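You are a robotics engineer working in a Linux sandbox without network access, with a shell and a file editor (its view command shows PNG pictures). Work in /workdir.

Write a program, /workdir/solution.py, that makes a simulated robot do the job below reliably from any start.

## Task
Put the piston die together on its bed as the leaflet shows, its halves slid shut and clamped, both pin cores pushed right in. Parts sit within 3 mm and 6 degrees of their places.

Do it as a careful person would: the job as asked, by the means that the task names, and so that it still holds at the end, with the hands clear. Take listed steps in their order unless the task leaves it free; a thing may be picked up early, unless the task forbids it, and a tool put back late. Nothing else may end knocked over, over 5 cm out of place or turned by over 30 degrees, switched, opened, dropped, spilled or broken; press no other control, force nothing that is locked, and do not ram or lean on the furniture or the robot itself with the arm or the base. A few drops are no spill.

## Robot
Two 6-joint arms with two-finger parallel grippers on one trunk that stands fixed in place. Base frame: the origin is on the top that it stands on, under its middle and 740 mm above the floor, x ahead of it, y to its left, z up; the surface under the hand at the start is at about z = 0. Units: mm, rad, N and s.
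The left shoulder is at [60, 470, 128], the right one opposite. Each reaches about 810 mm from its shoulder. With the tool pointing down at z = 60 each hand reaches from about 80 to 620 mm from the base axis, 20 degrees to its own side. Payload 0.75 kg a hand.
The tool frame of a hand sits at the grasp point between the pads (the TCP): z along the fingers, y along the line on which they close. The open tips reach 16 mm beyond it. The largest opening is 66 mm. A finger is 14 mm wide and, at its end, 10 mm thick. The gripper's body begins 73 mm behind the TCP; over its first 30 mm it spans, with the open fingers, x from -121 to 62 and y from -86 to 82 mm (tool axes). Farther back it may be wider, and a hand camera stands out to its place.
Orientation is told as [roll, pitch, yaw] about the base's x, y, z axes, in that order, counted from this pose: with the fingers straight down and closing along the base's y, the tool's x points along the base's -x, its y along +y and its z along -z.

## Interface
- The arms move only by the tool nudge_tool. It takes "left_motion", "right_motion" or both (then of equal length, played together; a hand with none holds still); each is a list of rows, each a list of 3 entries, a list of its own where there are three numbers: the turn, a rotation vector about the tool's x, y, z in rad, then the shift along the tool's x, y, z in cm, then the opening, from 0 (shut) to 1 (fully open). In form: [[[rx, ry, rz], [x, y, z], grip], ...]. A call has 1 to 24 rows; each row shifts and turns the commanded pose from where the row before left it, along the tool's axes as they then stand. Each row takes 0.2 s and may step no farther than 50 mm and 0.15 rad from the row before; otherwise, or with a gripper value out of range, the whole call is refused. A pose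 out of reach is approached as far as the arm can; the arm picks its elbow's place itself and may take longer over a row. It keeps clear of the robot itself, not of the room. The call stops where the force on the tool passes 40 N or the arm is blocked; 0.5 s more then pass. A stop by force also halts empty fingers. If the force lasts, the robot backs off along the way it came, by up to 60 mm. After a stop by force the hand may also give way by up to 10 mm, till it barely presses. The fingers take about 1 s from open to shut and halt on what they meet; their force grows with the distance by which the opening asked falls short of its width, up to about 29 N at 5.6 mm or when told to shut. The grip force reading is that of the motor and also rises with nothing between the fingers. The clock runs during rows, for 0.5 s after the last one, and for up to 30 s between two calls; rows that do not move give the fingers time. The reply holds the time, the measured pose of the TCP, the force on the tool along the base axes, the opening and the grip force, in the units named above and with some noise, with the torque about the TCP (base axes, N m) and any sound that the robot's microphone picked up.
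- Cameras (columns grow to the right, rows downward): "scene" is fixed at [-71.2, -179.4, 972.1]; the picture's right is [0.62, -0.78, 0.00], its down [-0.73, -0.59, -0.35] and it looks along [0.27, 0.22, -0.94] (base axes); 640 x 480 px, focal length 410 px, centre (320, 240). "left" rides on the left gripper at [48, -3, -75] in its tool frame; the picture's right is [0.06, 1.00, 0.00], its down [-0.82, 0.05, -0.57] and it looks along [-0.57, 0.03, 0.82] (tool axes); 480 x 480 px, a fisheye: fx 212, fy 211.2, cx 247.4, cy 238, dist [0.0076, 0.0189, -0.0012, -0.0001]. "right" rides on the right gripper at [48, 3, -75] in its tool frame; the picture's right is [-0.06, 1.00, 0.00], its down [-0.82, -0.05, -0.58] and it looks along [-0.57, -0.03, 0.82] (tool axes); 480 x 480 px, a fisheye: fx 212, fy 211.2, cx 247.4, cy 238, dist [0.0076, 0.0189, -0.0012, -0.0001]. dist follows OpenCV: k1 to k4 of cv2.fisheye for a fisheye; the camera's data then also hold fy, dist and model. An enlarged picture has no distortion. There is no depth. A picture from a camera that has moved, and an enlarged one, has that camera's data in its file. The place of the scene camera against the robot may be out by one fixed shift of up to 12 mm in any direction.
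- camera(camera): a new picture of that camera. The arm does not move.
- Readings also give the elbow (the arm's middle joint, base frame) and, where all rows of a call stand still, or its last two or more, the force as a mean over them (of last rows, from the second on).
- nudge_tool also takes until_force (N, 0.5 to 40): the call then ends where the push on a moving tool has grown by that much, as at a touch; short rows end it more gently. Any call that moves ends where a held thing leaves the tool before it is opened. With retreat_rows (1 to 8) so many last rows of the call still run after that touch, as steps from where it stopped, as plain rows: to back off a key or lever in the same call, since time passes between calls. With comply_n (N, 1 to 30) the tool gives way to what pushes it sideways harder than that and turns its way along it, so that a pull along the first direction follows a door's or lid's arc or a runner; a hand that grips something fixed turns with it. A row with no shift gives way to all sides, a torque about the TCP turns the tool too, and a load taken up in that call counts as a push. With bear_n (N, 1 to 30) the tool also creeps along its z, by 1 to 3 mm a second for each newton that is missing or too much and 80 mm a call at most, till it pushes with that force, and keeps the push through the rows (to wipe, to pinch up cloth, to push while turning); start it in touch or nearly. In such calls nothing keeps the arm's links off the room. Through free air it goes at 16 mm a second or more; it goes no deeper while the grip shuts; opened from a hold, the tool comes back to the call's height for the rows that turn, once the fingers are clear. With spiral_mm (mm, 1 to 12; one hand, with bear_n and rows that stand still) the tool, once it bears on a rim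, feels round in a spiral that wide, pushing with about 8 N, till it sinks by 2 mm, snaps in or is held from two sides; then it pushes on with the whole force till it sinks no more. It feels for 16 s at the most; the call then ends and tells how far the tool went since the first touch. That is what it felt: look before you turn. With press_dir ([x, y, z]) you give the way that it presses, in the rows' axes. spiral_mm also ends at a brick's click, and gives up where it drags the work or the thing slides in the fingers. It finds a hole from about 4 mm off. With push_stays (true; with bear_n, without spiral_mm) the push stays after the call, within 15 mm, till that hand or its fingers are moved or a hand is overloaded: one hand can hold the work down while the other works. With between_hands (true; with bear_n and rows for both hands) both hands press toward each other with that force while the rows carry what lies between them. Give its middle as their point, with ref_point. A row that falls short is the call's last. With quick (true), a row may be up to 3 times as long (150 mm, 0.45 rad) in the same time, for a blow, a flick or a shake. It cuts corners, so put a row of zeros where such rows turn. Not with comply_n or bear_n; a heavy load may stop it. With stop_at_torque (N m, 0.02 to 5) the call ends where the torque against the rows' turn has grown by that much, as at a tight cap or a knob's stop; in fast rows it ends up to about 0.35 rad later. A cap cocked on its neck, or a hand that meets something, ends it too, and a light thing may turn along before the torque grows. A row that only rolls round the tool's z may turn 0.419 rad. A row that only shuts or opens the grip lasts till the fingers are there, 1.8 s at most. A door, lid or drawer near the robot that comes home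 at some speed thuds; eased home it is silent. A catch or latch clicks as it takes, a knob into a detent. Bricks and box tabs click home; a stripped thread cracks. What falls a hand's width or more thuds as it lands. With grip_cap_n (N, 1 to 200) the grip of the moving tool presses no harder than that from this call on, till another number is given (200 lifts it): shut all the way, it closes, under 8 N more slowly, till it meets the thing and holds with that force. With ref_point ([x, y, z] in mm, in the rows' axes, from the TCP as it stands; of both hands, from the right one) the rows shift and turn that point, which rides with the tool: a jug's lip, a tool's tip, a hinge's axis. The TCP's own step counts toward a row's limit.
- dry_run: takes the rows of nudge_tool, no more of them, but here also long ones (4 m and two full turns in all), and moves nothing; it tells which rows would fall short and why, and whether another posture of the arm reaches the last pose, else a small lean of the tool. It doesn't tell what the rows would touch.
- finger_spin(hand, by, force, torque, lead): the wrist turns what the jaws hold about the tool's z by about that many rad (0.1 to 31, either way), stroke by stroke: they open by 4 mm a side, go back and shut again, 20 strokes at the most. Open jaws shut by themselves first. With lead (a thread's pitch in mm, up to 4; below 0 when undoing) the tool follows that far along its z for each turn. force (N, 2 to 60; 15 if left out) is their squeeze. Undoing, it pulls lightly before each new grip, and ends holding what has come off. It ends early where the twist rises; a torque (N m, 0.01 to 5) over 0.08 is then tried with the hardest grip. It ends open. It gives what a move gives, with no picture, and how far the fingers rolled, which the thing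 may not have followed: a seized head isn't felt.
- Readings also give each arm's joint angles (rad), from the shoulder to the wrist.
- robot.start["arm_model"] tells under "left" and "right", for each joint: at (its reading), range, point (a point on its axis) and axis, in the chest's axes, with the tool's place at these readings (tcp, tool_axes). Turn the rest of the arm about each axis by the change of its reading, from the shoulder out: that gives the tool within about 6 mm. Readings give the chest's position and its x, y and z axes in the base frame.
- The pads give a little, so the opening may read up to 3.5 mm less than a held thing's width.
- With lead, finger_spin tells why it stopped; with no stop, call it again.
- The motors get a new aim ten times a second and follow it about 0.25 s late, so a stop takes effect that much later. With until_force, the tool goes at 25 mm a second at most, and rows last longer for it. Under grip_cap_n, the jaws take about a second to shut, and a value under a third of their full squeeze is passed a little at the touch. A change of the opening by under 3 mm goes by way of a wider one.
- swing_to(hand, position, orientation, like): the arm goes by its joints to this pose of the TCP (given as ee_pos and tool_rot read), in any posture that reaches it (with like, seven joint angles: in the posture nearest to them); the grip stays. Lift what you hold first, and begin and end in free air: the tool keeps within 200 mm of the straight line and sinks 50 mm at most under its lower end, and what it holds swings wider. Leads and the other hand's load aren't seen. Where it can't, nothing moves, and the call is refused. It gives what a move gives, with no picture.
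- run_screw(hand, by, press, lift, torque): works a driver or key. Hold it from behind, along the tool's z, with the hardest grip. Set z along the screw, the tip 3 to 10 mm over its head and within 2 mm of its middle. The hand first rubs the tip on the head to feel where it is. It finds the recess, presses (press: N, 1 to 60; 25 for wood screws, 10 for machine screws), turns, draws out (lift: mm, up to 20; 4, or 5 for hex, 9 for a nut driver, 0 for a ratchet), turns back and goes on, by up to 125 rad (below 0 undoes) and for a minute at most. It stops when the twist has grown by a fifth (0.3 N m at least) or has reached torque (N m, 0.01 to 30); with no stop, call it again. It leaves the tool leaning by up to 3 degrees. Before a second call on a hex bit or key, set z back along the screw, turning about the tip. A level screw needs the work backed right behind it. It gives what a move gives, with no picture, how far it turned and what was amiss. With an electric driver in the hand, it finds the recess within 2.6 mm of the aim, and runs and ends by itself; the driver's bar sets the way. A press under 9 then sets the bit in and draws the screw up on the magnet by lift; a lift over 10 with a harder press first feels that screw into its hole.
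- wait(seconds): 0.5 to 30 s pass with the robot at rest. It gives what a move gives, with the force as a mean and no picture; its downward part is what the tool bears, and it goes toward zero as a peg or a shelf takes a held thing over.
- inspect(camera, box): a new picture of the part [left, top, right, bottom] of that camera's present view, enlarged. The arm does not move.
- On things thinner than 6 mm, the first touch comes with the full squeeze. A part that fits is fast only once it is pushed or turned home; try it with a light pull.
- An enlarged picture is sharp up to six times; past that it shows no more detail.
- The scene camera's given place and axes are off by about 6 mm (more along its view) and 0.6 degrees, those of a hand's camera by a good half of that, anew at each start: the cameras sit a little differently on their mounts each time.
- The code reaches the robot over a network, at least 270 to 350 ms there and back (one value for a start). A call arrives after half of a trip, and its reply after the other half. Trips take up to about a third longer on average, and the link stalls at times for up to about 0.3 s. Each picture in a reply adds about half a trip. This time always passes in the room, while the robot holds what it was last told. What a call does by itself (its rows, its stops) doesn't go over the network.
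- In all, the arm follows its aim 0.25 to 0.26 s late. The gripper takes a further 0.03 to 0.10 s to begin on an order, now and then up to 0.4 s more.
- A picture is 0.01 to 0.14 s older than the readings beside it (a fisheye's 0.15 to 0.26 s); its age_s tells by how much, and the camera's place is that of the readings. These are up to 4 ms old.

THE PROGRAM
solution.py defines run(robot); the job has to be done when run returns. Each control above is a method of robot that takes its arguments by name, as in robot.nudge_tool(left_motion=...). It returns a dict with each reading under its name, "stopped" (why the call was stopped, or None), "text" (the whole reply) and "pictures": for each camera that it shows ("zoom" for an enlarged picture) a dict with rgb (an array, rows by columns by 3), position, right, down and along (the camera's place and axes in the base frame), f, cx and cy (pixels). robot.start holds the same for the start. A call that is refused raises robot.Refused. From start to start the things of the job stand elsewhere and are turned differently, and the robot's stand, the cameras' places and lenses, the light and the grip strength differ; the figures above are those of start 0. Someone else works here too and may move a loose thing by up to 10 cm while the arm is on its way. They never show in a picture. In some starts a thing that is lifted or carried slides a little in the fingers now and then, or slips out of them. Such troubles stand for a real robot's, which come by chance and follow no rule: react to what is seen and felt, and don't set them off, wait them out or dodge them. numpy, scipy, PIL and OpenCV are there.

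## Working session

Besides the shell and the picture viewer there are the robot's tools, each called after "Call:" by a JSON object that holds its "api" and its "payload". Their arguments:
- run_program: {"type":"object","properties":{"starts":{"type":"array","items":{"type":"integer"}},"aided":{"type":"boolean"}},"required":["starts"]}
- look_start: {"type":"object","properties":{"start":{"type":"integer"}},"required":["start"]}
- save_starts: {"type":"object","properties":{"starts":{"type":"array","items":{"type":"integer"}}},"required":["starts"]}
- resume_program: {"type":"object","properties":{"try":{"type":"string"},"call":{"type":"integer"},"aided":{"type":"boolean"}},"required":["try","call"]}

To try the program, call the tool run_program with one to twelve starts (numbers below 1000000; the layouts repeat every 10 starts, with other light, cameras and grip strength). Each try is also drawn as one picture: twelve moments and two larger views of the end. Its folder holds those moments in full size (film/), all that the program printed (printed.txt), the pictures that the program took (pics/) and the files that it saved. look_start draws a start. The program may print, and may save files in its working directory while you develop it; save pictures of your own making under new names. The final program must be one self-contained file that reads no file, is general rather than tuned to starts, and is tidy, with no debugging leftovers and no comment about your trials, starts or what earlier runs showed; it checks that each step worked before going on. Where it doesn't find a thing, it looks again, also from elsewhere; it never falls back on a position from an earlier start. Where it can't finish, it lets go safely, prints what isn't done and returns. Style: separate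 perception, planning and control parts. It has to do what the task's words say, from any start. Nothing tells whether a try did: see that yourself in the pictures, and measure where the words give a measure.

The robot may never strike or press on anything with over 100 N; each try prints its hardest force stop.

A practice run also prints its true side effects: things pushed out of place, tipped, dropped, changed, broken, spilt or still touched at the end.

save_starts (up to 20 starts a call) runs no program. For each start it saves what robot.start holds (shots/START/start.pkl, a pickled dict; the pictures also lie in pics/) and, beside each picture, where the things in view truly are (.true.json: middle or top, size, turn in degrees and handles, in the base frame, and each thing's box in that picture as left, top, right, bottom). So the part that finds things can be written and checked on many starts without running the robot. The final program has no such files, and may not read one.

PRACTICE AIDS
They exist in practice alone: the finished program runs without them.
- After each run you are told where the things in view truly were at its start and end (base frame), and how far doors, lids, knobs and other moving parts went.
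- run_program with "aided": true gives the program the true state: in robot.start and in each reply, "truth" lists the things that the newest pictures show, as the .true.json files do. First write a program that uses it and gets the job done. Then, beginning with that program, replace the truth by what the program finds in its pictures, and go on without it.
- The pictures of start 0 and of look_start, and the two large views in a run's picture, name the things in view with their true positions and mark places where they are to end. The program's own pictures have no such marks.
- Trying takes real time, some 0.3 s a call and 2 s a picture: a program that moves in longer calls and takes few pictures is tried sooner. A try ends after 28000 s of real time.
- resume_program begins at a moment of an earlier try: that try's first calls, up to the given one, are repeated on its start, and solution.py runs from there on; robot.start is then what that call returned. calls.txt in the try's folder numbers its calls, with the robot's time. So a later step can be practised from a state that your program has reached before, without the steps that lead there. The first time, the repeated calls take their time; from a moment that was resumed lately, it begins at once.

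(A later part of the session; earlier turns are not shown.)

```bash
cd /workdir; cat src/50_control.py src/60_skills.py
```

```text
# =============================================================================================
# Control: moving a soft arm with sticky joints to where it should be
# =============================================================================================

class Friction:
    """How far each joint trails its command: the middle and the half-width of its dead band.
    The shoulder sags and sticks the more the farther the arm is stretched out."""

    STRETCHED = np.array([[0, -0.024, 0, 0, 0, 0], [0, 0.011, 0, 0, 0, 0]])
    LOADED = np.array([0.1, 1.0, 1.0, 0.3, 0.5, 0.2])

    def __init__(self):
        self.middle = np.array([0.0, -15.0, -7.0, 0.0, 0.0, 0.0]) / 1000
        self.width = np.array([2.3, 11.5, 8.5, 2.5, 4.0, 4.0]) / 1000
        self.covariance = np.array([np.diag([0.008 * loaded, 0.25 * width]) ** 2
                                    for loaded, width in zip(self.LOADED, self.width)])

    def lead(self, way, reach):
        middle, width = self.STRETCHED * (reach / 400 - 1)
        return self.middle + middle + way * (self.width + width)

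    def learn(self, miss, way, driven, travel):
        self.covariance[:, 0, 0] += self.LOADED ** 2 * (0.001 ** 2 + (0.004 * travel) ** 2)
        self.covariance[:, 1, 1] += (0.02 * self.width) ** 2
        slopes = np.c_[np.ones(6), way]
        spread = np.einsum("jab,jb->ja", self.covariance, slopes)
        gain = spread / ((spread * slopes).sum(1) + 0.002 ** 2)[:, None] * driven[:, None]
        self.middle = self.middle + gain[:, 0] * miss
        self.width = np.clip(self.width + gain[:, 1] * miss, 0.0005, 0.04)
        self.covariance -= gain[:, :, None] * spread[:, None, :]

    def doubt(self):
        """Allows for a change of the load."""
        self.covariance[:, 0, 0] += (0.01 * self.LOADED) ** 2


def row(step, opening):
    return [turn_vector(step.R).tolist(), (step.t / 10).tolist(), float(np.clip(opening / FULL_GAP, 0, 1))]


class Arm:
    """One arm and its gripper. All poses are true poses of the tool, as far as they are known."""

    SETTLING_ROWS = 3

    def __init__(self, robot, hand):
        self.robot, self.hand = robot, hand
        self.calibration = Calibration(robot.start, hand)
        self.linkage = self.calibration.linkage
        self.friction = Friction()
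        self._note(robot.start)
        self.aim = self.commanded = self.angles
        self.way, self.queued = np.zeros(6), []
        self.take_over(robot.start)
        self.opening = FULL_GAP
        self.held = self.hold = self.gripped = None

    @property
    def pose(self):
        return self.calibration.tool(self.angles)

    def _note(self, reply):
        angles = np.array(reply[self.hand + "_joint angles"], float)[self.linkage.moving]
        self.angles = self.linkage.inverse(read_tool(reply, self.hand), angles)
        self.gap = reply[self.hand + "_finger_gap"]
        self.stopped, self.force = reply["stopped"], np.array(reply[self.hand + "_contact_force"])

    def take_over(self, reply):
        """Makes the pose that was read the commanded one, from which all rows count."""
        self._note(self.robot.swing_to(
            hand=self.hand, position=list(reply[self.hand + "_ee_pos"]),
            orientation=list(reply[self.hand + "_tool_rot"]), like=list(reply[self.hand + "_joint angles"])))

    def _rows(self, steps):
        rows, last = [], self.linkage.forward(self.commanded)[0]
        for aim, opening in steps:
            pose = self.linkage.forward(aim)[0]
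            change = pose.minus(last)
            count = int(max(np.linalg.norm(change[:3]) / 49, np.linalg.norm(change[3:]) / 0.147)) + 1
            for left in range(count, 0, -1):
                following = last.toward(pose, 1 / left)
                step, last = last.inverse @ following, following
                rows.append(row(step, opening))
        return rows

    def _send(self, aims, **options):
        """Plays what is queued and then the joint aims; tells whether the arm got through."""
        steps, self.queued = self.queued + [(aim, self.opening) for aim in aims], []
        rows = self._rows(steps)
        for first in range(0, len(rows), 24):
            reply = self.robot.nudge_tool(**{self.hand + "_motion": rows[first:first + 24]}, **options)
            self._note(reply)
            if self.stopped or "out of reach" in reply["text"] or "would meet" in reply["text"]:
                self.aim = self.commanded = self.angles
                self.friction.doubt()
                return False
        self.aim = self.commanded = steps[-1][0]
        return True

    def _lead(self, angles):
        wrist = self.linkage.forward(angles)[0]([0, 0, -200])
        return self.friction.lead(self.way, np.linalg.norm((wrist - self.linkage.points[0])[:2]))

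    def _spare_reversals(self, step, angles, tip, way):
        """A joint step that puts the tip as well beside its way, but rather leans the tool a little
        or misses the depth than turn the shoulder or the elbow back through its dead band."""
        tool, jacobian = self.linkage.forward(angles)
        along = np.outer(way, way)
        weights = np.block([[(np.eye(3) - along) / 0.2 + along / 1.0, np.zeros((3, 3))],
                            [np.zeros((3, 3)), np.eye(3) / math.radians(0.4)]])
        effect, options = weights @ lever(tool.R @ tip) @ jacobian, []
        for moving in ([0, 1, 2, 3, 4, 5], [0, 2, 3, 4, 5], [0, 1, 3, 4, 5], [0, 3, 4, 5]):
            option = np.zeros(6)
            option[moving] = np.linalg.lstsq(effect[:, moving], effect @ step, rcond=None)[0]
            turned_back = (option * self.way < 0)[1:3].sum()
            options.append((((effect @ (option - step)) ** 2).sum() + 8 * turned_back, option))
        return min(options, key=lambda one: one[0])[1]

    def follow(self, poses, opening=None, touching=False, fine=None):
        """Leads each joint through its dead band so that the tool passes through the poses.
        For a fine move, `fine` gives the tool's point that matters and the way it is going."""
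        self.opening = self.opening if opening is None else opening
        before = self.angles
        self.calibration.travel(np.linalg.norm(poses[-1].minus(self.pose) * [1, 1, 1, 100, 100, 100]))
        aims, aim, reached, driven = [], self.aim, self.angles, np.zeros(6, bool)
        for pose in poses:
            step = self.calibration.angles_for(pose, reached) - reached
            if fine:
                step = self._spare_reversals(step, reached, *fine)
            moves = np.abs(step) > 0.0007
            self.way = np.where(moves, np.sign(step), self.way)
            reached, driven = reached + moves * step, driven | moves
            aim = np.where(moves, reached + self._lead(reached), aim)
            aims.append(aim)
        through = self._send(aims + [aim] * self.SETTLING_ROWS)
        if through and not touching:
            self.friction.learn(reached - self.angles, self.way, driven,
                                np.linalg.norm(self.angles - before))
        return through

    def can_follow(self, poses):
        """Asks the robot whether the arm gets through the poses without meeting itself."""
        rows, last, angles = [], self.linkage.forward(self.commanded)[0], self.angles
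        for number, pose in enumerate(poses):
            angles = self.calibration.angles_for(pose, angles)
            if (len(poses) - 1 - number) % math.ceil(len(poses) / 24) == 0:
                following = self.linkage.forward(angles)[0]
                step, last = last.inverse @ following, following
                rows.append(row(step, self.opening))
        try:
            return "fall short" not in self.robot.dry_run(**{self.hand + "_motion": rows})["text"]
        except self.robot.Refused:
            return False

    def relax(self):
        """Begins the next move by taking the strain out of the joints, where they stand."""
        self.way = np.zeros(6)
        self.aim = self.angles + self._lead(self.angles)
        self.queued.append((self.aim, self.opening))
        self.friction.doubt()

    def open(self, opening):
        """Begins the next move by opening the fingers."""
        self.opening = opening
        self.queued += [(self.aim, opening)] * 2

    def shut(self, force):
        self.opening = 0.0
        self._send([self.aim] * 2, grip_cap_n=force)
# =============================================================================================
# Control: picking parts up and fitting them
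# =============================================================================================

class Trouble(Exception):
    """A step went wrong in a way that calls for a new start of it."""


class Seat:
    """Where a part belongs. It goes in along `way`, and meets its mouth `entry` mm before the end.
    The fingers let go `short` mm before the end; a half is then slid from `slide` mm away."""

    def __init__(self, label, name, frame, pose, entry, play=0.8, way=(0, 0, -1), short=0.0, slide=(0, 0, 0)):
        self.label, self.name, self.frame, self.local = label, name, frame, pose
        self.entry, self.play, self.short = entry, play, short
        self.local_way, self.local_slide = np.array(way, float), np.array(slide, float)
        self.mouths = [entry] + [15.0] * (entry > 30)
        mesh = KINDS[name].mesh
        self.tip = np.r_[mesh.centre[:2] * (KINDS[name].repeats == 1), mesh.low[2]]

    def spun(self, degrees):
        """The same seat, for the part turned about its z."""
        seat = copy.copy(self)
        seat.local = self.local @ placed(yaw=degrees)
        return seat

    @property
    def pose(self):
        return self.frame() @ self.local

    @property
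    def way(self):
        return self.frame().R @ self.local_way

    @property
    def slide(self):
        return self.frame().R @ self.local_slide

    @property
    def way_out(self):
        return unit(self.slide) if self.slide.any() else -self.way

    def before(self, distance):
        """The part's pose so far before the end of its way in."""
        return self.pose.shifted(self.slide - distance * self.way)

    def miss(self, pose):
        """How far a part at this pose is from home, and by how many degrees it is turned."""
        kind, relative = KINDS[self.name], self.pose.inverse @ pose
        spun = wrap(relative.yaw, 360 / kind.repeats) if kind.repeats else 0.0
        return np.linalg.norm(relative.t), math.hypot(relative.tilt, spun)


class Hand:
    """An arm with its camera, and what they can do together."""

    def __init__(self, robot, bench, side):
        self.bench, self.arm = bench, Arm(robot, side)
        self.eye, self.calibration = Eye(robot, bench, self.arm), self.arm.calibration
        self.sign, self.parked = 1 if side == "left" else -1, False
        self.grasp, self.origin, self.leaving = None, None, []

    def obstacles(self, *but):
        return Obstacles(self.bench, self.calibration.base, *but)

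    def routes(self, start, end):
        arm = self.arm
        load = arm.hold(arm.held.kind.mesh.points) if arm.held else np.zeros((1, 3))
        hanging = max(FINGERTIPS[2], -(load @ start.R[2]).min())
        return routes(self.calibration, self.obstacles(), start, end, hanging)

    def route(self, start, end):
        return next(self.routes(start, end))

    def follow(self, poses, **options):
        """Moves through the poses; tells whether nothing stopped the arm."""
        arm, self.parked = self.arm, False
        through = arm.follow(poses, **options)
        if arm.held and ("left the tool" in (arm.stopped or "") or arm.gap < self.grasp.width / 2):
            thing, arm.held = arm.held, None
            thing.lose(arm.pose(arm.hold(thing.kind.mesh.centre)))
            thing.fallen = True
            raise Trouble(f"the {thing.name} slipped out of the fingers")
        return through

    def go(self, pose, step, **options):
        return self.follow(line(self.arm.pose, pose, step), **options)

    def travel(self, pose, opening=None):
        """Goes to a pose clear of everything; by another way, if the arm can't take the first."""
        arm, leaving, self.leaving = self.arm, self.leaving, []
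        poses = leaving + self.route(leaving[-1] if leaving else arm.pose, pose)
        for _ in range(3):
            if self.follow(poses + [pose], opening=opening):
                return
            poses = next(filter(arm.can_follow, self.routes(arm.pose, pose)), None)
            if poses is None:
                break
        raise Trouble("the arm was stopped on its way")

    def over(self, x, y, z, yaw):
        """A pose of the tool pointing down, given for the left hand and mirrored for the right."""
        return self.calibration.base @ Pose([x, self.sign * y, z], about_z(self.sign * yaw) @ POINTING_DOWN)

    def park(self):
        if not self.parked:
            self.travel(self.over(260, 400, 220, 0), FULL_GAP)
        self.parked = True

    def note(self, *words):
        pass

    # Picking up

    def approach(self, thing, grasp):
        """Brings the open fingers round a thing, looking at it again on the way."""
        def above(rise):
            return (thing.pose @ grasp.pose).shifted(UP * rise)

        def expect_it():
            if thing.doubted or not thing.sighted:
                thing.doubted = True
                raise Trouble(f"the {thing.name} isn't where it was")

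        tips = above(0)(FINGERTIPS)[2]
        top = thing.pose(thing.kind.mesh.points)[:, 2].max() - tips
        self.travel(above(max(top + 32, 62 - tips)), grasp.opening)
        thing.sighted = False
        self.eye.look()
        expect_it()
        through = self.go(above(top + 5), 8, fine=(PAD, UP))
        self.eye.look(above(0)(PAD))
        expect_it()
        for step in (4, 2, 2):
            through = through and self.go(above(0), step, fine=(PAD, UP))
            miss = np.linalg.norm(above(0)(PAD) - self.arm.pose(PAD))
            self.note("at grasp", above(0).inverse(self.arm.pose(PAD)) - PAD)
            if miss < 1.6:
                break
        if not through or miss > 3:
            thing.doubted = True
            raise Trouble(f"something keeps the fingers from the {thing.name}")

    def pick(self, thing, grasp):
        arm, self.grasp = self.arm, grasp
        self.approach(thing, grasp)
        arm.shut(GENTLY.get(thing.name, 200))
        if not grasp.width - 4.5 < arm.gap < grasp.width + 2.5:
            thing.doubted = True
            self.let_go()
            raise Trouble(f"the fingers missed the {thing.name}")
        lying, thing.pose = thing.pose, None
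        self.origin = Seat("its old place", thing.name, Pose, lying, 15 if lying.t[2] > 2 else 3)
        arm.held, arm.gripped = thing, arm.pose.inverse @ lying
        arm.gripped = arm.hold = arm.gripped.shifted([0, -arm.gripped(grasp.pose(PAD))[1], 0])
        self.eye.see_gripped(self.look_at_hand())
        arm.relax()
        self.leaving = [arm.pose.shifted(thing.way_out * out) for out in (2, 5, 10, 16, 24, 34)]

    def let_go(self):
        arm, self.leaving = self.arm, []
        arm.relax()
        arm.open(self.grasp.release)
        thing, arm.held = arm.held, None
        self.follow([arm.pose.shifted(UP * rise) for rise in (3, 8, 15, 23, 32)])
        return thing

    # Putting in

    def look_at_hand(self):
        arm = self.arm
        foot = arm.hold([0, 0, arm.held.kind.mesh.low[2]])
        return self.eye.look(arm.pose((foot + FINGERTIPS) / 2)) or self.eye.last

    def watch(self):
        """The held part's pose on the bench, from a new picture."""
        self.eye.see_held(self.look_at_hand())
        return self.arm.pose @ self.arm.hold

    def offset(self, seat):
        """How far the held part's tip still has to go, and how far it lies beside its way."""
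        miss = seat.before(0)(seat.tip) - self.arm.pose(self.arm.hold(seat.tip))
        return miss @ seat.way, seat.way * (miss @ seat.way) - miss

    def advance(self, seat, distance, aside=(0, 0, 0), step=3.0, touching=False):
        hold = self.arm.hold
        return self.go(seat.before(distance).shifted(aside) @ hold.inverse, step, touching=touching,
                       fine=(hold(seat.tip), seat.way))

    def line_up(self, seat, aside):
        """Brings the held part to just before the seat's mouth."""
        for gap in (6.5, 4.5, 3.0, 2.0, 1.5, 1.0):
            if not self.advance(seat, seat.entry + gap, aside, 5):
                raise Trouble(f"the {seat.name} met something on its way")
            turned_by = seat.miss(self.watch())[1]
            left, beside = self.offset(seat)
            self.note("line", left - seat.entry, beside - aside, turned_by)
            if left < seat.entry + 9 and np.linalg.norm(beside - aside) < seat.play and turned_by < 1.8:
                break

    def feed(self, seat, aside):
        """Feeds the part in, by strides short enough to press only lightly on what stops it.
        Tells whether it has got to the end."""
        left, stalls, end = self.offset(seat)[0], 0, seat.short - 4
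        while stalls < 2:
            mouth = max((mouth for mouth in seat.mouths if mouth < left + 2), default=None)
            aim = max(end if mouth is None else min(mouth, left) - 4, left - 10) - stalls
            through = self.advance(seat, aim, aside, touching=True)
            before, (left, beside) = left, self.offset(seat)
            self.note("feed", left, beside, self.arm.force)
            if left < seat.short + 1.2 and (seat.short or aim <= end + 1):
                break
            stalls = 2 if not through else stalls + 1 if before - left < 1.2 else 0
        if left > seat.short + 1.2:
            self.watch()
            self.note("fed", *self.offset(seat))
        return self.offset(seat)[0] < seat.short + 2.5

    def slide_home(self, seat):
        self.arm.relax()
        for beyond in (3, 6, 10):
            self.go(seat.pose.shifted(-beyond * seat.way_out) @ self.arm.hold.inverse, 4, touching=True)
            gap = (self.watch().t - seat.pose.t) @ seat.way_out
            self.note("slid", gap, self.arm.force)
            if gap < 0.9:
                return
        raise Trouble(f"the {seat.name} doesn't slide shut")

    def insert(self, seat):
        """Carries the held part to a seat, puts it in and lets go of it."""
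        hover = seat.before(seat.entry + 18).shifted(UP * 14 * (1 + seat.way[2]))
        self.travel(hover @ self.arm.hold.inverse)
        self.eye.look()
        self.watch()
        across = unit(np.cross(seat.way, seat.frame().R[:, 0]))
        for angle in (None, None, None, 90, 270, 0, 180):
            aside = np.zeros(3) if angle is None else 1.2 * turn(seat.way * math.radians(angle)) @ across
            self.line_up(seat, aside)
            if self.feed(seat, aside):
                if seat.slide.any():
                    self.slide_home(seat)
                return self.let_go()
            self.advance(seat, seat.entry + 12, step=4, touching=True)
            self.watch()
        raise Trouble(f"the {seat.name} doesn't go in")

    def press(self, seat, proud):
        """Pushes a part that stands so far out of its seat home with the fingertips."""
        arm, way, R = self.arm, seat.way, self.arm.pose.R
        if abs(way[2]) < 0.5:
            R = turn(np.cross(R[:, 2], unit(0.5 * way - UP))) @ R
        corner = FINGERTIPS + [5 * np.sign(round(way @ R[:, 0], 1)), 0, 0]
        top = seat.pose(np.r_[seat.tip[:2], KINDS[seat.name].mesh.high[2]])

        def at(back, rise=0.0):
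            return Pose(top - back * way + rise * UP - R @ corner, R)

        ready, above = at(proud + 6), at(proud + 6, 18)
        arm.open(RIMS.get(seat.name, 5))
        self.follow(line(arm.pose, above, 12) + line(above, ready, 6), fine=(corner, way))
        self.eye.look(top)
        for beyond in (3, 7):
            self.go(at(-beyond), 3, touching=True, fine=(corner, way))
            self.note("pressed", (top - arm.pose(corner)), arm.force)
            if (top - arm.pose(corner)) @ way < 1.0:
                break
        self.follow([at(0), at(4), at(6, 4), at(6, 12)], touching=True)
        self.follow([at(6, 22)], opening=max(arm.opening, 30))

    def put_back(self):
        """Gets rid of what the hand holds, where it was taken from."""
        thing = self.arm.held
        try:
            self.insert(self.origin)
            thing.put(self.origin.pose, SEATED, STANDING)
        except Trouble:
            if self.arm.held:
                thing.lose(self.arm.pose.t)
                thing.fallen = True
                self.let_go()
```

```bash
cd /workdir; cat src/70_job.py dev/log.py dev/trace.py dev/fake.py dev/smoke.py
```

```text
# =============================================================================================
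# The job
# =============================================================================================

# Where a hand goes to look over its side of the table: x, y, z, turn, and the fingers' opening.
OUTLOOKS = [(215, 150, 215, -20, 66), (320, 270, 200, -20, 35), (110, 190, 190, -80, 15)]
# Points of the table's left side to look down on when something is missing.
NOOKS = [(60, 80), (40, 280), (200, 330), (350, 300), (340, 90), (200, 180)]
RACKS = {"left": ["core rack", "pin rack"], "right": ["dowel rack", "pin rack"]}
LOOSE = ["left half", "right half", "crown die", "clamp", "clamp", "pouring cup", "foam filter",
         "feeder sleeve", "ring insert"]
ATTEMPTS = 6


class Job:
    def __init__(self, robot):
        self.bench = Bench()
        self.hands = [Hand(robot, self.bench, side) for side in ("right", "left")]
        self.make_seats()

    def make_seats(self):
        bed, die = self.bed_frame, self.die_frame
        self.seats = [
            Seat("right side core", "side core", bed, placed(0, 0, DISC_TOP, 180), 15, 1.0),
            Seat("left side core", "side core", bed, placed(0, 0, DISC_TOP), 15, 1.0),
            Seat("wedge core", "wedge core", bed, placed(0, 0, DISC_TOP), 46, 1.0),
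            Seat("left half", "left half", bed, placed(0, 0, BED_TOP), 8, 1.1, slide=(0, 32, 0)),
            Seat("right half", "right half", bed, placed(0, 0, BED_TOP), 8, 1.1, slide=(0, -32, 0)),
            Seat("far clamp", "clamp", die, placed(51, 0, 28), 18, 1.4),
            Seat("near clamp", "clamp", die, placed(-77, 0, 28), 18, 1.4),
            Seat("left pin core", "pin core", die, Pose([0, 44, 20.3], LYING), 26, way=(0, -1, 0), short=4),
            Seat("right pin core", "pin core", die, Pose([0, -44, 20.3], LYING.T), 26, way=(0, 1, 0), short=4),
            Seat("ring insert", "ring insert", die, placed(0, 0, 38), 10, short=6),
            Seat("left dowel", "dowel", die, placed(29, 26, 35), 13),
            Seat("right dowel", "dowel", die, placed(29, -26, 35), 13),
            Seat("foam filter", "foam filter", die, placed(-50, 0, 38), 10),
            Seat("crown die", "crown die", die, placed(0, 0, 48), 18),
            Seat("pouring cup", "pouring cup", die, placed(-50, 0, 48), 7),
            Seat("feeder sleeve", "feeder sleeve", self.crown_frame, placed(0, 0, 10), 14),
        ]

    def named(self, name):
        return [thing for thing in self.bench.things if thing.name == name]

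    def bed_frame(self):
        return self.bench.bed.pose

    def die_frame(self):
        left, right = self.named("left half")[0].pose, self.named("right half")[0].pose
        middle = left.toward(right, 0.5)
        return placed(*middle.t[:2], BED_TOP, middle.yaw)

    def crown_frame(self):
        return self.named("crown die")[0].pose

    def use(self, hand):
        for other in self.hands:
            if other is not hand:
                other.park()
        return hand

    def nearest_hands(self, y):
        return sorted(self.hands, key=lambda hand: -hand.sign * y)

    def survey(self):
        bench, views = self.bench, []
        for hand in self.hands:
            self.use(hand)
            racks, own = [bench.add(name) for name in RACKS[hand.arm.hand]], []
            for *place, opening in OUTLOOKS:
                hand.travel(hand.over(*place), opening)
                view = hand.eye.look()
                hand.eye.measure_fingers(hand.eye.last.picture)
                own += [view] if view else []
                for rack in racks:
                    if rack.pose is None:
                        bench.find(rack, own)
            views += own
        bench.leaflet = find_leaflet(views, bench.scenery())
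        for name in LOOSE:
            bench.find(bench.add(name), views)

    def views_on(self, point, count):
        """Goes to places that overlook a point, and yields the view from each."""
        hand = self.use(self.nearest_hands(point[1] - self.bench.bed.pose.t[1] / 2)[0])
        reachable = (pose for pose in vantages(hand.calibration, hand.obstacles(), point, hand.sign)
                     if hand.arm.can_follow(hand.route(hand.arm.pose, pose)))
        for pose in itertools.islice(reachable, count):
            hand.travel(pose, FULL_GAP)
            yield hand.eye.look() or hand.eye.last

    def seek(self, thing):
        """Looks for a thing round its last place, and then all over the table."""
        if thing.pose is not None:
            thing.lose(thing.centre)
        points = [np.array([x, side * y, 0.0]) for side in (1, -1) for x, y in NOOKS]
        views = []
        if thing.lost_at is not None:
            points.sort(key=lambda point: np.linalg.norm(point - thing.lost_at))
            views = self.views_on(thing.lost_at, 2)
        for view in itertools.chain(views, *(self.views_on(point, 1) for point in points)):
            if self.bench.find(thing, [view]):
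                return
        raise Trouble(f"the {thing.name} isn't to be seen")

    def choose(self, seat):
        """The part for a seat, the hand to move it and the grasp."""
        things = [thing for thing in self.named(seat.name) if not thing.fitted]
        thing = min(things, key=lambda thing: np.linalg.norm(thing.centre - seat.before(100).t))
        thing.pose = levelled(thing)
        places = [seat.before(seat.short), seat.pose.shifted(-seat.short * seat.way), seat.before(seat.entry + 12)]
        for hand in self.nearest_hands(thing.centre[1] - seat.pose.t[1] / 2):
            grasps = plan_grasps(hand.calibration, hand.obstacles(thing), thing, places)
            if grasps:
                self.use(hand)
            for grasp in grasps[:8]:
                start, end = thing.pose @ grasp.pose, places[0] @ placed(yaw=grasp.spin) @ grasp.pose
                if hand.arm.can_follow(hand.route(hand.arm.pose, start) + hand.route(start, end)):
                    return thing, hand, grasp
        raise Trouble(f"no grasp reaches the {seat.name}")

    def fit(self, seat):
        """Puts a part in its seat, and checks that it sits there once the fingers have let go."""
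        while self.bench.missing():
            self.seek(self.bench.missing()[0])
        thing, hand, grasp = self.choose(seat)
        seat = seat.spun(grasp.spin)
        hand.note("grasp", hand.arm.hand, grasp.cost, (thing.pose @ grasp.pose).R[:, 0], (seat.pose @ grasp.pose).R[:, 0])
        hand.pick(thing, grasp)
        hand.insert(seat)
        if seat.short:
            hand.press(seat, seat.short + 1)
        pose = hand.eye.measure(thing, [seat.pose.shifted(seat.way_out * out) for out in (0, 4, 8, 13)])
        if pose is None:
            thing.lose(seat.pose.t)
            thing.fallen = True
            raise Trouble(f"the {thing.name} isn't in its place")
        thing.put(pose, SEATED, SEATED)
        thing.way_out = -seat.way
        distance, turned_by = seat.miss(pose)
        hand.note("done", (seat.pose.inverse @ pose).t, turned_by)
        if distance > 2.5 or turned_by > 5:
            raise Trouble(f"the {thing.name} isn't right home")
        thing.fitted = True

    def complete(self, seat):
        for _ in range(ATTEMPTS):
            try:
                self.fit(seat)
                return True
            except Trouble as trouble:
                print(f"{seat.label}: {trouble}")
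                self.empty_hands()
        return False

    def empty_hands(self):
        for hand in self.hands:
            if hand.arm.held:
                hand.put_back()


def run(robot):
    job = Job(robot)
    job.survey()
    for seat in job.seats:
        if not job.complete(seat):
            break
    for hand in job.hands:
        hand.park()


import pickle as _pickle
class Log:
    def __init__(s,robot): s.robot=robot; s.items=[('start',{},robot.start)]; s.start=robot.start; s.Refused=robot.Refused; s.tag=''; s.wall={}
    def __getattr__(s,name):
        def f(**k):
            import time; t=time.time(); r=getattr(s.robot,name)(**k); s.wall[name]=round(s.wall.get(name,0)+time.time()-t,1); r['tag']=s.tag; s.items.append((name,k,r))
            x=r.get('text','')
            if name!='dry_run' and (r.get('stopped') or 'out of reach' in x or 'would meet' in x or r.get('sound')): print(f'  [{len(s.items)-1}] !!',r.get('stopped'),r.get('sound'),' | '.join(l for l in x.split('\n') if ':' not in l[:24] or 'reach' in l or 'meet' in l)[:300])
            return r
        return f
    def now(s): return [r['t'] for _,_,r in s.items if 't' in r][-1]
    def save(s):
        pics={}; items=[]
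        for i,(n,k,r) in enumerate(s.items):
            r=dict(r)
            if r.get('pictures'):
                pics[i]={c:cv2.imencode('.png',p['rgb'])[1] for c,p in r['pictures'].items()}; r['pictures']={c:{**p,'rgb':None} for c,p in r['pictures'].items()}
            items.append((n,k,r))
        _pickle.dump(items,open('log.pkl','wb')); keys=list(pics)
        for j in range(0,len(keys),60): _pickle.dump({i:pics[i] for i in keys[j:j+60]},open(f'logpics{j//60}.pkl','wb'))
np.set_printoptions(precision=2,suppress=True,linewidth=170)


# ---- development tail: trace, checkpoints, overlays
import os as _os, time as _time, traceback as _tb
np.set_printoptions(precision=2,suppress=True,linewidth=170)
RESUME=None; STOP=99; OVERLAYS=False; SKIP=(); GO_ON=False
if _os.path.exists('/workdir/dev/opts.py'): exec(open('/workdir/dev/opts.py').read())
_G=globals(); _L=None
def _calls(): return _L.base+len(_L.items)-1
def _note(self,*w): print(f'  [{_calls()}]',*[f'{x:.2f}' if isinstance(x,float) else np.array(x) if isinstance(x,tuple) else x for x in w],flush=True)
Hand.note=_note
class _P(_pickle.Pickler):
    def persistent_id(s,o):
        if isinstance(o,type) and _G.get(o.__name__) is o and o.__module__==Job.__module__: return 'g:'+o.__name__
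        if isinstance(o,Kind): return 'k:'+o.name
        if isinstance(o,Log): return 'r:'
        if isinstance(o,View): return 'n:'
class _U(_pickle.Unpickler):
    def persistent_load(s,i): return {'g':lambda n:_G[n],'k':lambda n:KINDS[n],'r':lambda n:_L,'n':lambda n:None}[i[0]](i[2:])
def _overlay(ps,im):
    hit=((ps.trust>0.1)&(np.abs(ps.misses())<1.5)).any(1) if len(ps) else []
    for u,h in zip(ps.pixels(),hit):
        x,y=np.rint(u).astype(int); im[max(y,0):y+1+(not h),max(x,0):x+1]=(0,255,0) if h else (255,0,255)
_S={}
def _m(p): return (p.t,p.R)
def _dump(eye,view):
    a=eye.arm; tool=view.camera.pose@eye.calibration.camera_in_tool.inverse
    _S[_calls()]=dict(i=len(_L.items)-1,hand=a.hand,cam=_m(view.camera.pose),tool=_m(tool),gap=a.gap,things=[(eye.bench.things.index(t),t.name,_m(t.pose),t.fitted) for t in eye.bench.known()],held=a.held and (a.held.name,_m(tool@a.hold)))
    if not OVERLAYS: return
    im=(255*(view.picture.rgb/255.)**.7).astype(np.uint8); a=eye.arm; cam=Placement(view.camera.pose); tool=cam.pose@eye.calibration.camera_in_tool.inverse
    b=[Body(t.kind.mesh,Placement(t.pose)) for t in eye.bench.known()]+gripper_bodies(Placement(tool),Pose(),a.gap,True)
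    if a.held: b.append(Body(a.held.kind.mesh,Placement(tool@a.hold)))
    if eye.bench.known(): _overlay(fit([(view.picture,cam,b)],(3,),5)[0],im)
    cv2.putText(im,str(_calls()),(4,16),0,.5,(255,255,0),1); cv2.imwrite(f'ov_{_calls():04d}.png',im[...,::-1])
_look=Eye.look; _see=Eye.see_held
def _look2(self,focus=None):
    v=_look(self,focus)
    if v is None: print(f'  [{_calls()}] look failed')
    _dump(self,self.last)
    return v
def _see2(self,view,*a):
    old=self.arm.hold; anchor=self.arm.gripped; ok=_see(self,view,*a); d=(self.arm.hold@Pose(old.inverse(PAD))).minus(Pose(PAD,old.R))
    if not ok or np.linalg.norm(d[:3])>.5 or np.linalg.norm(d[3:])>.02: print(f'  [{_calls()}] held',ok,'slip' if anchor is not self.arm.gripped else '',d[:3],np.degrees(d[3:]),self.arm.gap)
    _dump(self,view); return ok
Eye.look=_look2; Eye.see_held=_see2
_judge=judge
def judge(*a,**k):
    r=_judge(*a,**k)
    if len(a)>4: print('    judge',np.array(r))
    return r
def run(robot):
    global _L
    _L=robot=Log(robot); robot.base=0; first=0; w0=_time.time()
    try:
        if RESUME:
            job,robot.base,first=_U(open(RESUME,'rb')).load(); job.make_seats()
        else:
            job=Job(robot); job.survey(); print('survey:',[t.name for t in job.bench.things if t.pose is None],job.bench.bed.pose.t,job.bench.bed.pose.yaw)
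        for n,seat in list(enumerate(job.seats))[first:STOP]:
            if n in SKIP: continue
            with open(f'ck{n}.pkl','wb') as f: _P(f).dump((job,_calls(),n))
            print(f'== {n} {seat.label} at call {_calls()} t={_L.now():.0f} wall={_time.time()-w0:.0f} cpu={_time.process_time():.0f}'); robot.tag=seat.label
            if not job.complete(seat):
                if not GO_ON: break
                t=[t for t in job.named(seat.name) if not t.fitted][0]; t.put(seat.pose,SEATED,SEATED); t.fitted=True
        else:
            for hand in job.hands: hand.park()
    except Exception: _tb.print_exc()
    finally: print('end',_L.now(),_time.time()-w0,_L.wall); robot.save(); _pickle.dump(_S,open('states.pkl','wb'))
"""A kinematic stand-in for the robot, drawn with my own meshes; for smoke tests only."""
import pickle,copy
class Fake:
    class Refused(Exception): pass
    def __init__(s,start,seed=0,err=1.0):
        S=pickle.load(open(f'/workdir/shots/{start}/start.pkl','rb')); s.S=S; s.rng=np.random.default_rng(seed); s.t=0; s.tag=''; s.calls=0
        s.things=[[n,p] for n,p in true_poses(start)]+[['leaflet',placed(*LEAF[start%10][:2],0,LEAF[start%10][2])]]
        s.L={h:Linkage(S,h) for h in ('left','right')}; s.off={h:s.rng.normal(size=6)*[.01,.01,.01,.02,.02,.02]*err for h in s.L}
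        s.q={h:s.L[h].inverse(read_tool(S,h),np.array(S[h+'_joint angles'])[s.L[h].moving]) for h in s.L}; s.cmd={h:read_tool(S,h) for h in s.L}
        s.mount={h:read_tool(S,h).inverse@read_camera(S['pictures'][h]) for h in s.L}; s.gap={h:66. for h in s.L}; s.held={h:None for h in s.L}; s.W=np.array([2.3,14,8,3.5,4.5,2.7])/1000
        s.start={**S,**s.read(),'pictures':{h:s.camera(camera=h)['pictures'][h] for h in s.L}}; s.hook=None
    def true(s,h): return s.L[h].forward(s.q[h]+s.off[h])[0]
    def read(s,text=''):
        r={'stopped':None,'text':text,'t':s.t,'pictures':{}}
        for h in s.L:
            T=s.L[h].forward(s.q[h])[0]; r[h+'_ee_pos']=T.t.tolist(); r[h+'_tool_rot']=Rotation.from_matrix(T.R@POINTING_DOWN.T).as_euler('xyz').tolist()
            r[h+'_joint angles']=np.insert(s.q[h],2,0).tolist(); r[h+'_finger_gap']=s.gap[h]; r[h+'_contact_force']=[0,0,0]; r[h+'_grasp_force']=0
        return r
    def swing_to(s,**k): return s.read()
    def dry_run(s,**k): return {'text':'every row is in reach','stopped':None}
    def wait(s,seconds): return s.read()
    def nudge_tool(s,left_motion=None,right_motion=None,**k):
        s.calls+=1; text=''
        for h,rows in (('left',left_motion),('right',right_motion)):
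            if not rows: continue
            assert 1<=len(rows)<=24
            for rv,sh,g in rows:
                assert np.linalg.norm(rv)<=.15 and np.linalg.norm(sh)<=5 and 0<=g<=1
                s.cmd[h]=s.cmd[h]@Pose(np.array(sh)*10,turn(rv)); aim=s.L[h].inverse(s.cmd[h],s.q[h]); lim=np.clip(aim,*s.L[h].range.T)
                if np.linalg.norm(s.L[h].forward(lim)[0].minus(s.cmd[h])*[1,1,1,100,100,100])>3: text='out of reach'; print('FAKE: out of reach',h,s.cmd[h].t,aim); s.cmd[h]=s.L[h].forward(s.q[h])[0]; break
                old=s.q[h]; s.q[h]=np.clip(old,aim-s.W,aim+s.W); T=s.true(h); s.t+=.2
                if s.held[h]:
                    s.held[h][0][1]=T@s.held[h][1]
                    if s.hook: s.hook(s,h,'carry')
                    if s.held[h] and g*66>s.gap[h]+.3: th=s.held[h][0]; s.held[h]=None; s.hook and s.hook(s,h,'release',th)
                if not s.held[h]:
                    was=s.gap[h]; s.gap[h]=g*66
                    for th in s.things if g*66<was-1 else []:
                        if th[0] in SEATS or th[0] in('bed','leaflet'): continue
                        p=(T.inverse@th[1])(KINDS[th[0]].points); p=p[(p[:,2]<16)&(p[:,0]>-1.5)&(p[:,0]<10)&(abs(p[:,1])<was/2+.5)]
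                        if len(p)>3 and np.ptp(p[:,1])>g*66:
                            s.gap[h]=np.ptp(p[:,1]); s.held[h]=(th,(T.inverse@th[1]).shifted([0,-(p[:,1].max()+p[:,1].min())/2,0])); break
                if s.hook: s.hook(s,h,'row')
        s.t+=.85; return s.read(text)
    def render(s,h,d):
        T=s.true(h); cam=T@s.mount[h]; pc=Picture({**d,'rgb':np.zeros((480,480,3),np.uint8)}); u=np.stack(np.meshgrid(np.arange(480),np.arange(480)),-1).reshape(-1,2); rays=pc.rays(u)@cam.R.T
        depth,own,nrm,mat=cast([Body(KINDS[n].mesh,Placement(p)) for n,p in s.things]+gripper_bodies(Placement(T),Pose(),s.gap[h]),cam.t,rays)
        C=np.array([COLOURS[m][0] for m in range(13)])[mat]+[5.1,.17,.34]; C[own>=0,0]+=.35*(nrm[own>=0]@[.3,.4,.87])-.2; C[own>=len(s.things),0]=3.6
        g=C[:,0]-(C[:,1]-C[:,2])/3; im=(np.exp(np.c_[g+C[:,1],g,g-C[:,2]])-12).reshape(480,480,3); im[~pc.shows(u,0).reshape(480,480)]=0
        im=cv2.GaussianBlur(im,(0,0),.7)+s.rng.normal(size=im.shape)*1.5; c=s.L[h].forward(s.q[h])[0]@s.mount[h]; s.t+=.5
        return {**d,'rgb':np.clip(im,0,255).astype(np.uint8),'position':c.t,'right':c.R[:,0],'down':c.R[:,1],'along':c.R[:,2]}
    def camera(s,camera): return {'pictures':{camera:s.render(camera,s.S['pictures'][camera])},'stopped':None,'text':''}
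    def inspect(s,camera,box):
        pc=Picture(s.S['pictures'][camera]); r=pc.rays([box[:2],box[2:]]); r=r[:,:2]/r[:,2:]; f=480/np.ptp(r,axis=0).max()
        return {'pictures':{'zoom':s.render(camera,dict(f=f,cx=240-f*r[:,0].mean(),cy=240-f*r[:,1].mean()))},'stopped':None,'text':''}
LEAF=[(415,97,7),(456,8,0),(441,58,-6),(421,156,-2),(375,111,-6),(415,-137,1),(367,153,-14),(450,-110,0),(433,43,3),(411,102,-7)]
"""smoke.py START FIRST LAST [python code]: runs seats FIRST..LAST-1 on the fake; earlier parts are teleported."""
import sys,os,time
exec(compile(open('/workdir/solution.py').read(),'solution.py','exec')); exec(open('/workdir/dev/truth.py').read()); exec(open('/workdir/dev/fake.py').read())
os.makedirs('/tmp/fake'+sys.argv[1],exist_ok=True); os.chdir('/tmp/fake'+sys.argv[1]); t0=time.time(); F=Fake(int(sys.argv[1])); first,last=int(sys.argv[2]),int(sys.argv[3])
_L=robot=Log(F); robot.base=0; job=Job(robot); job.survey(); BED=F.things[0][1]; ATTEMPTS=4
def true_seat(seat): return BED@{'bed_frame':Pose(),'die_frame':placed(0,0,BED_TOP),'crown_frame':placed(0,0,BED_TOP+48)}[seat.frame.__name__]@seat.local
for seat in job.seats[:first]:
    t=[t for t in job.named(seat.name) if not t.fitted][0]; th=min([x for x in F.things if x[0]==seat.name],key=lambda x:np.linalg.norm(x[1].t-t.pose.t))
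    th[1]=true_seat(seat); t.put(seat.pose,SEATED,SEATED); t.fitted=True
def hook(s,h,what,th=None):
    if what=='release':
        for seat in job.seats:
            P=true_seat(seat); d=th[1].t-P.t
            if seat.name==th[0] and np.linalg.norm(d)<9:
                rep=KINDS[th[0]].repeats; th[1]=P@placed(yaw=round((P.inverse@th[1]).yaw/180)*180 if rep==2 else 0); print('FAKE seated from',d); return
        th[1]=th[1].shifted([0,0,max(0,-th[1](KINDS[th[0]].points)[:,2].min())]); print('FAKE released at',th[1].t,th[1].tilt)
F.hook=hook
if len(sys.argv)>4: exec(sys.argv[4])
for n,seat in list(enumerate(job.seats))[first:last]:
    print('==',n,seat.label,_calls(),f'cpu={time.process_time():.0f}'); print(job.complete(seat))
print('sim',F.t,'real',time.time()-t0)
```

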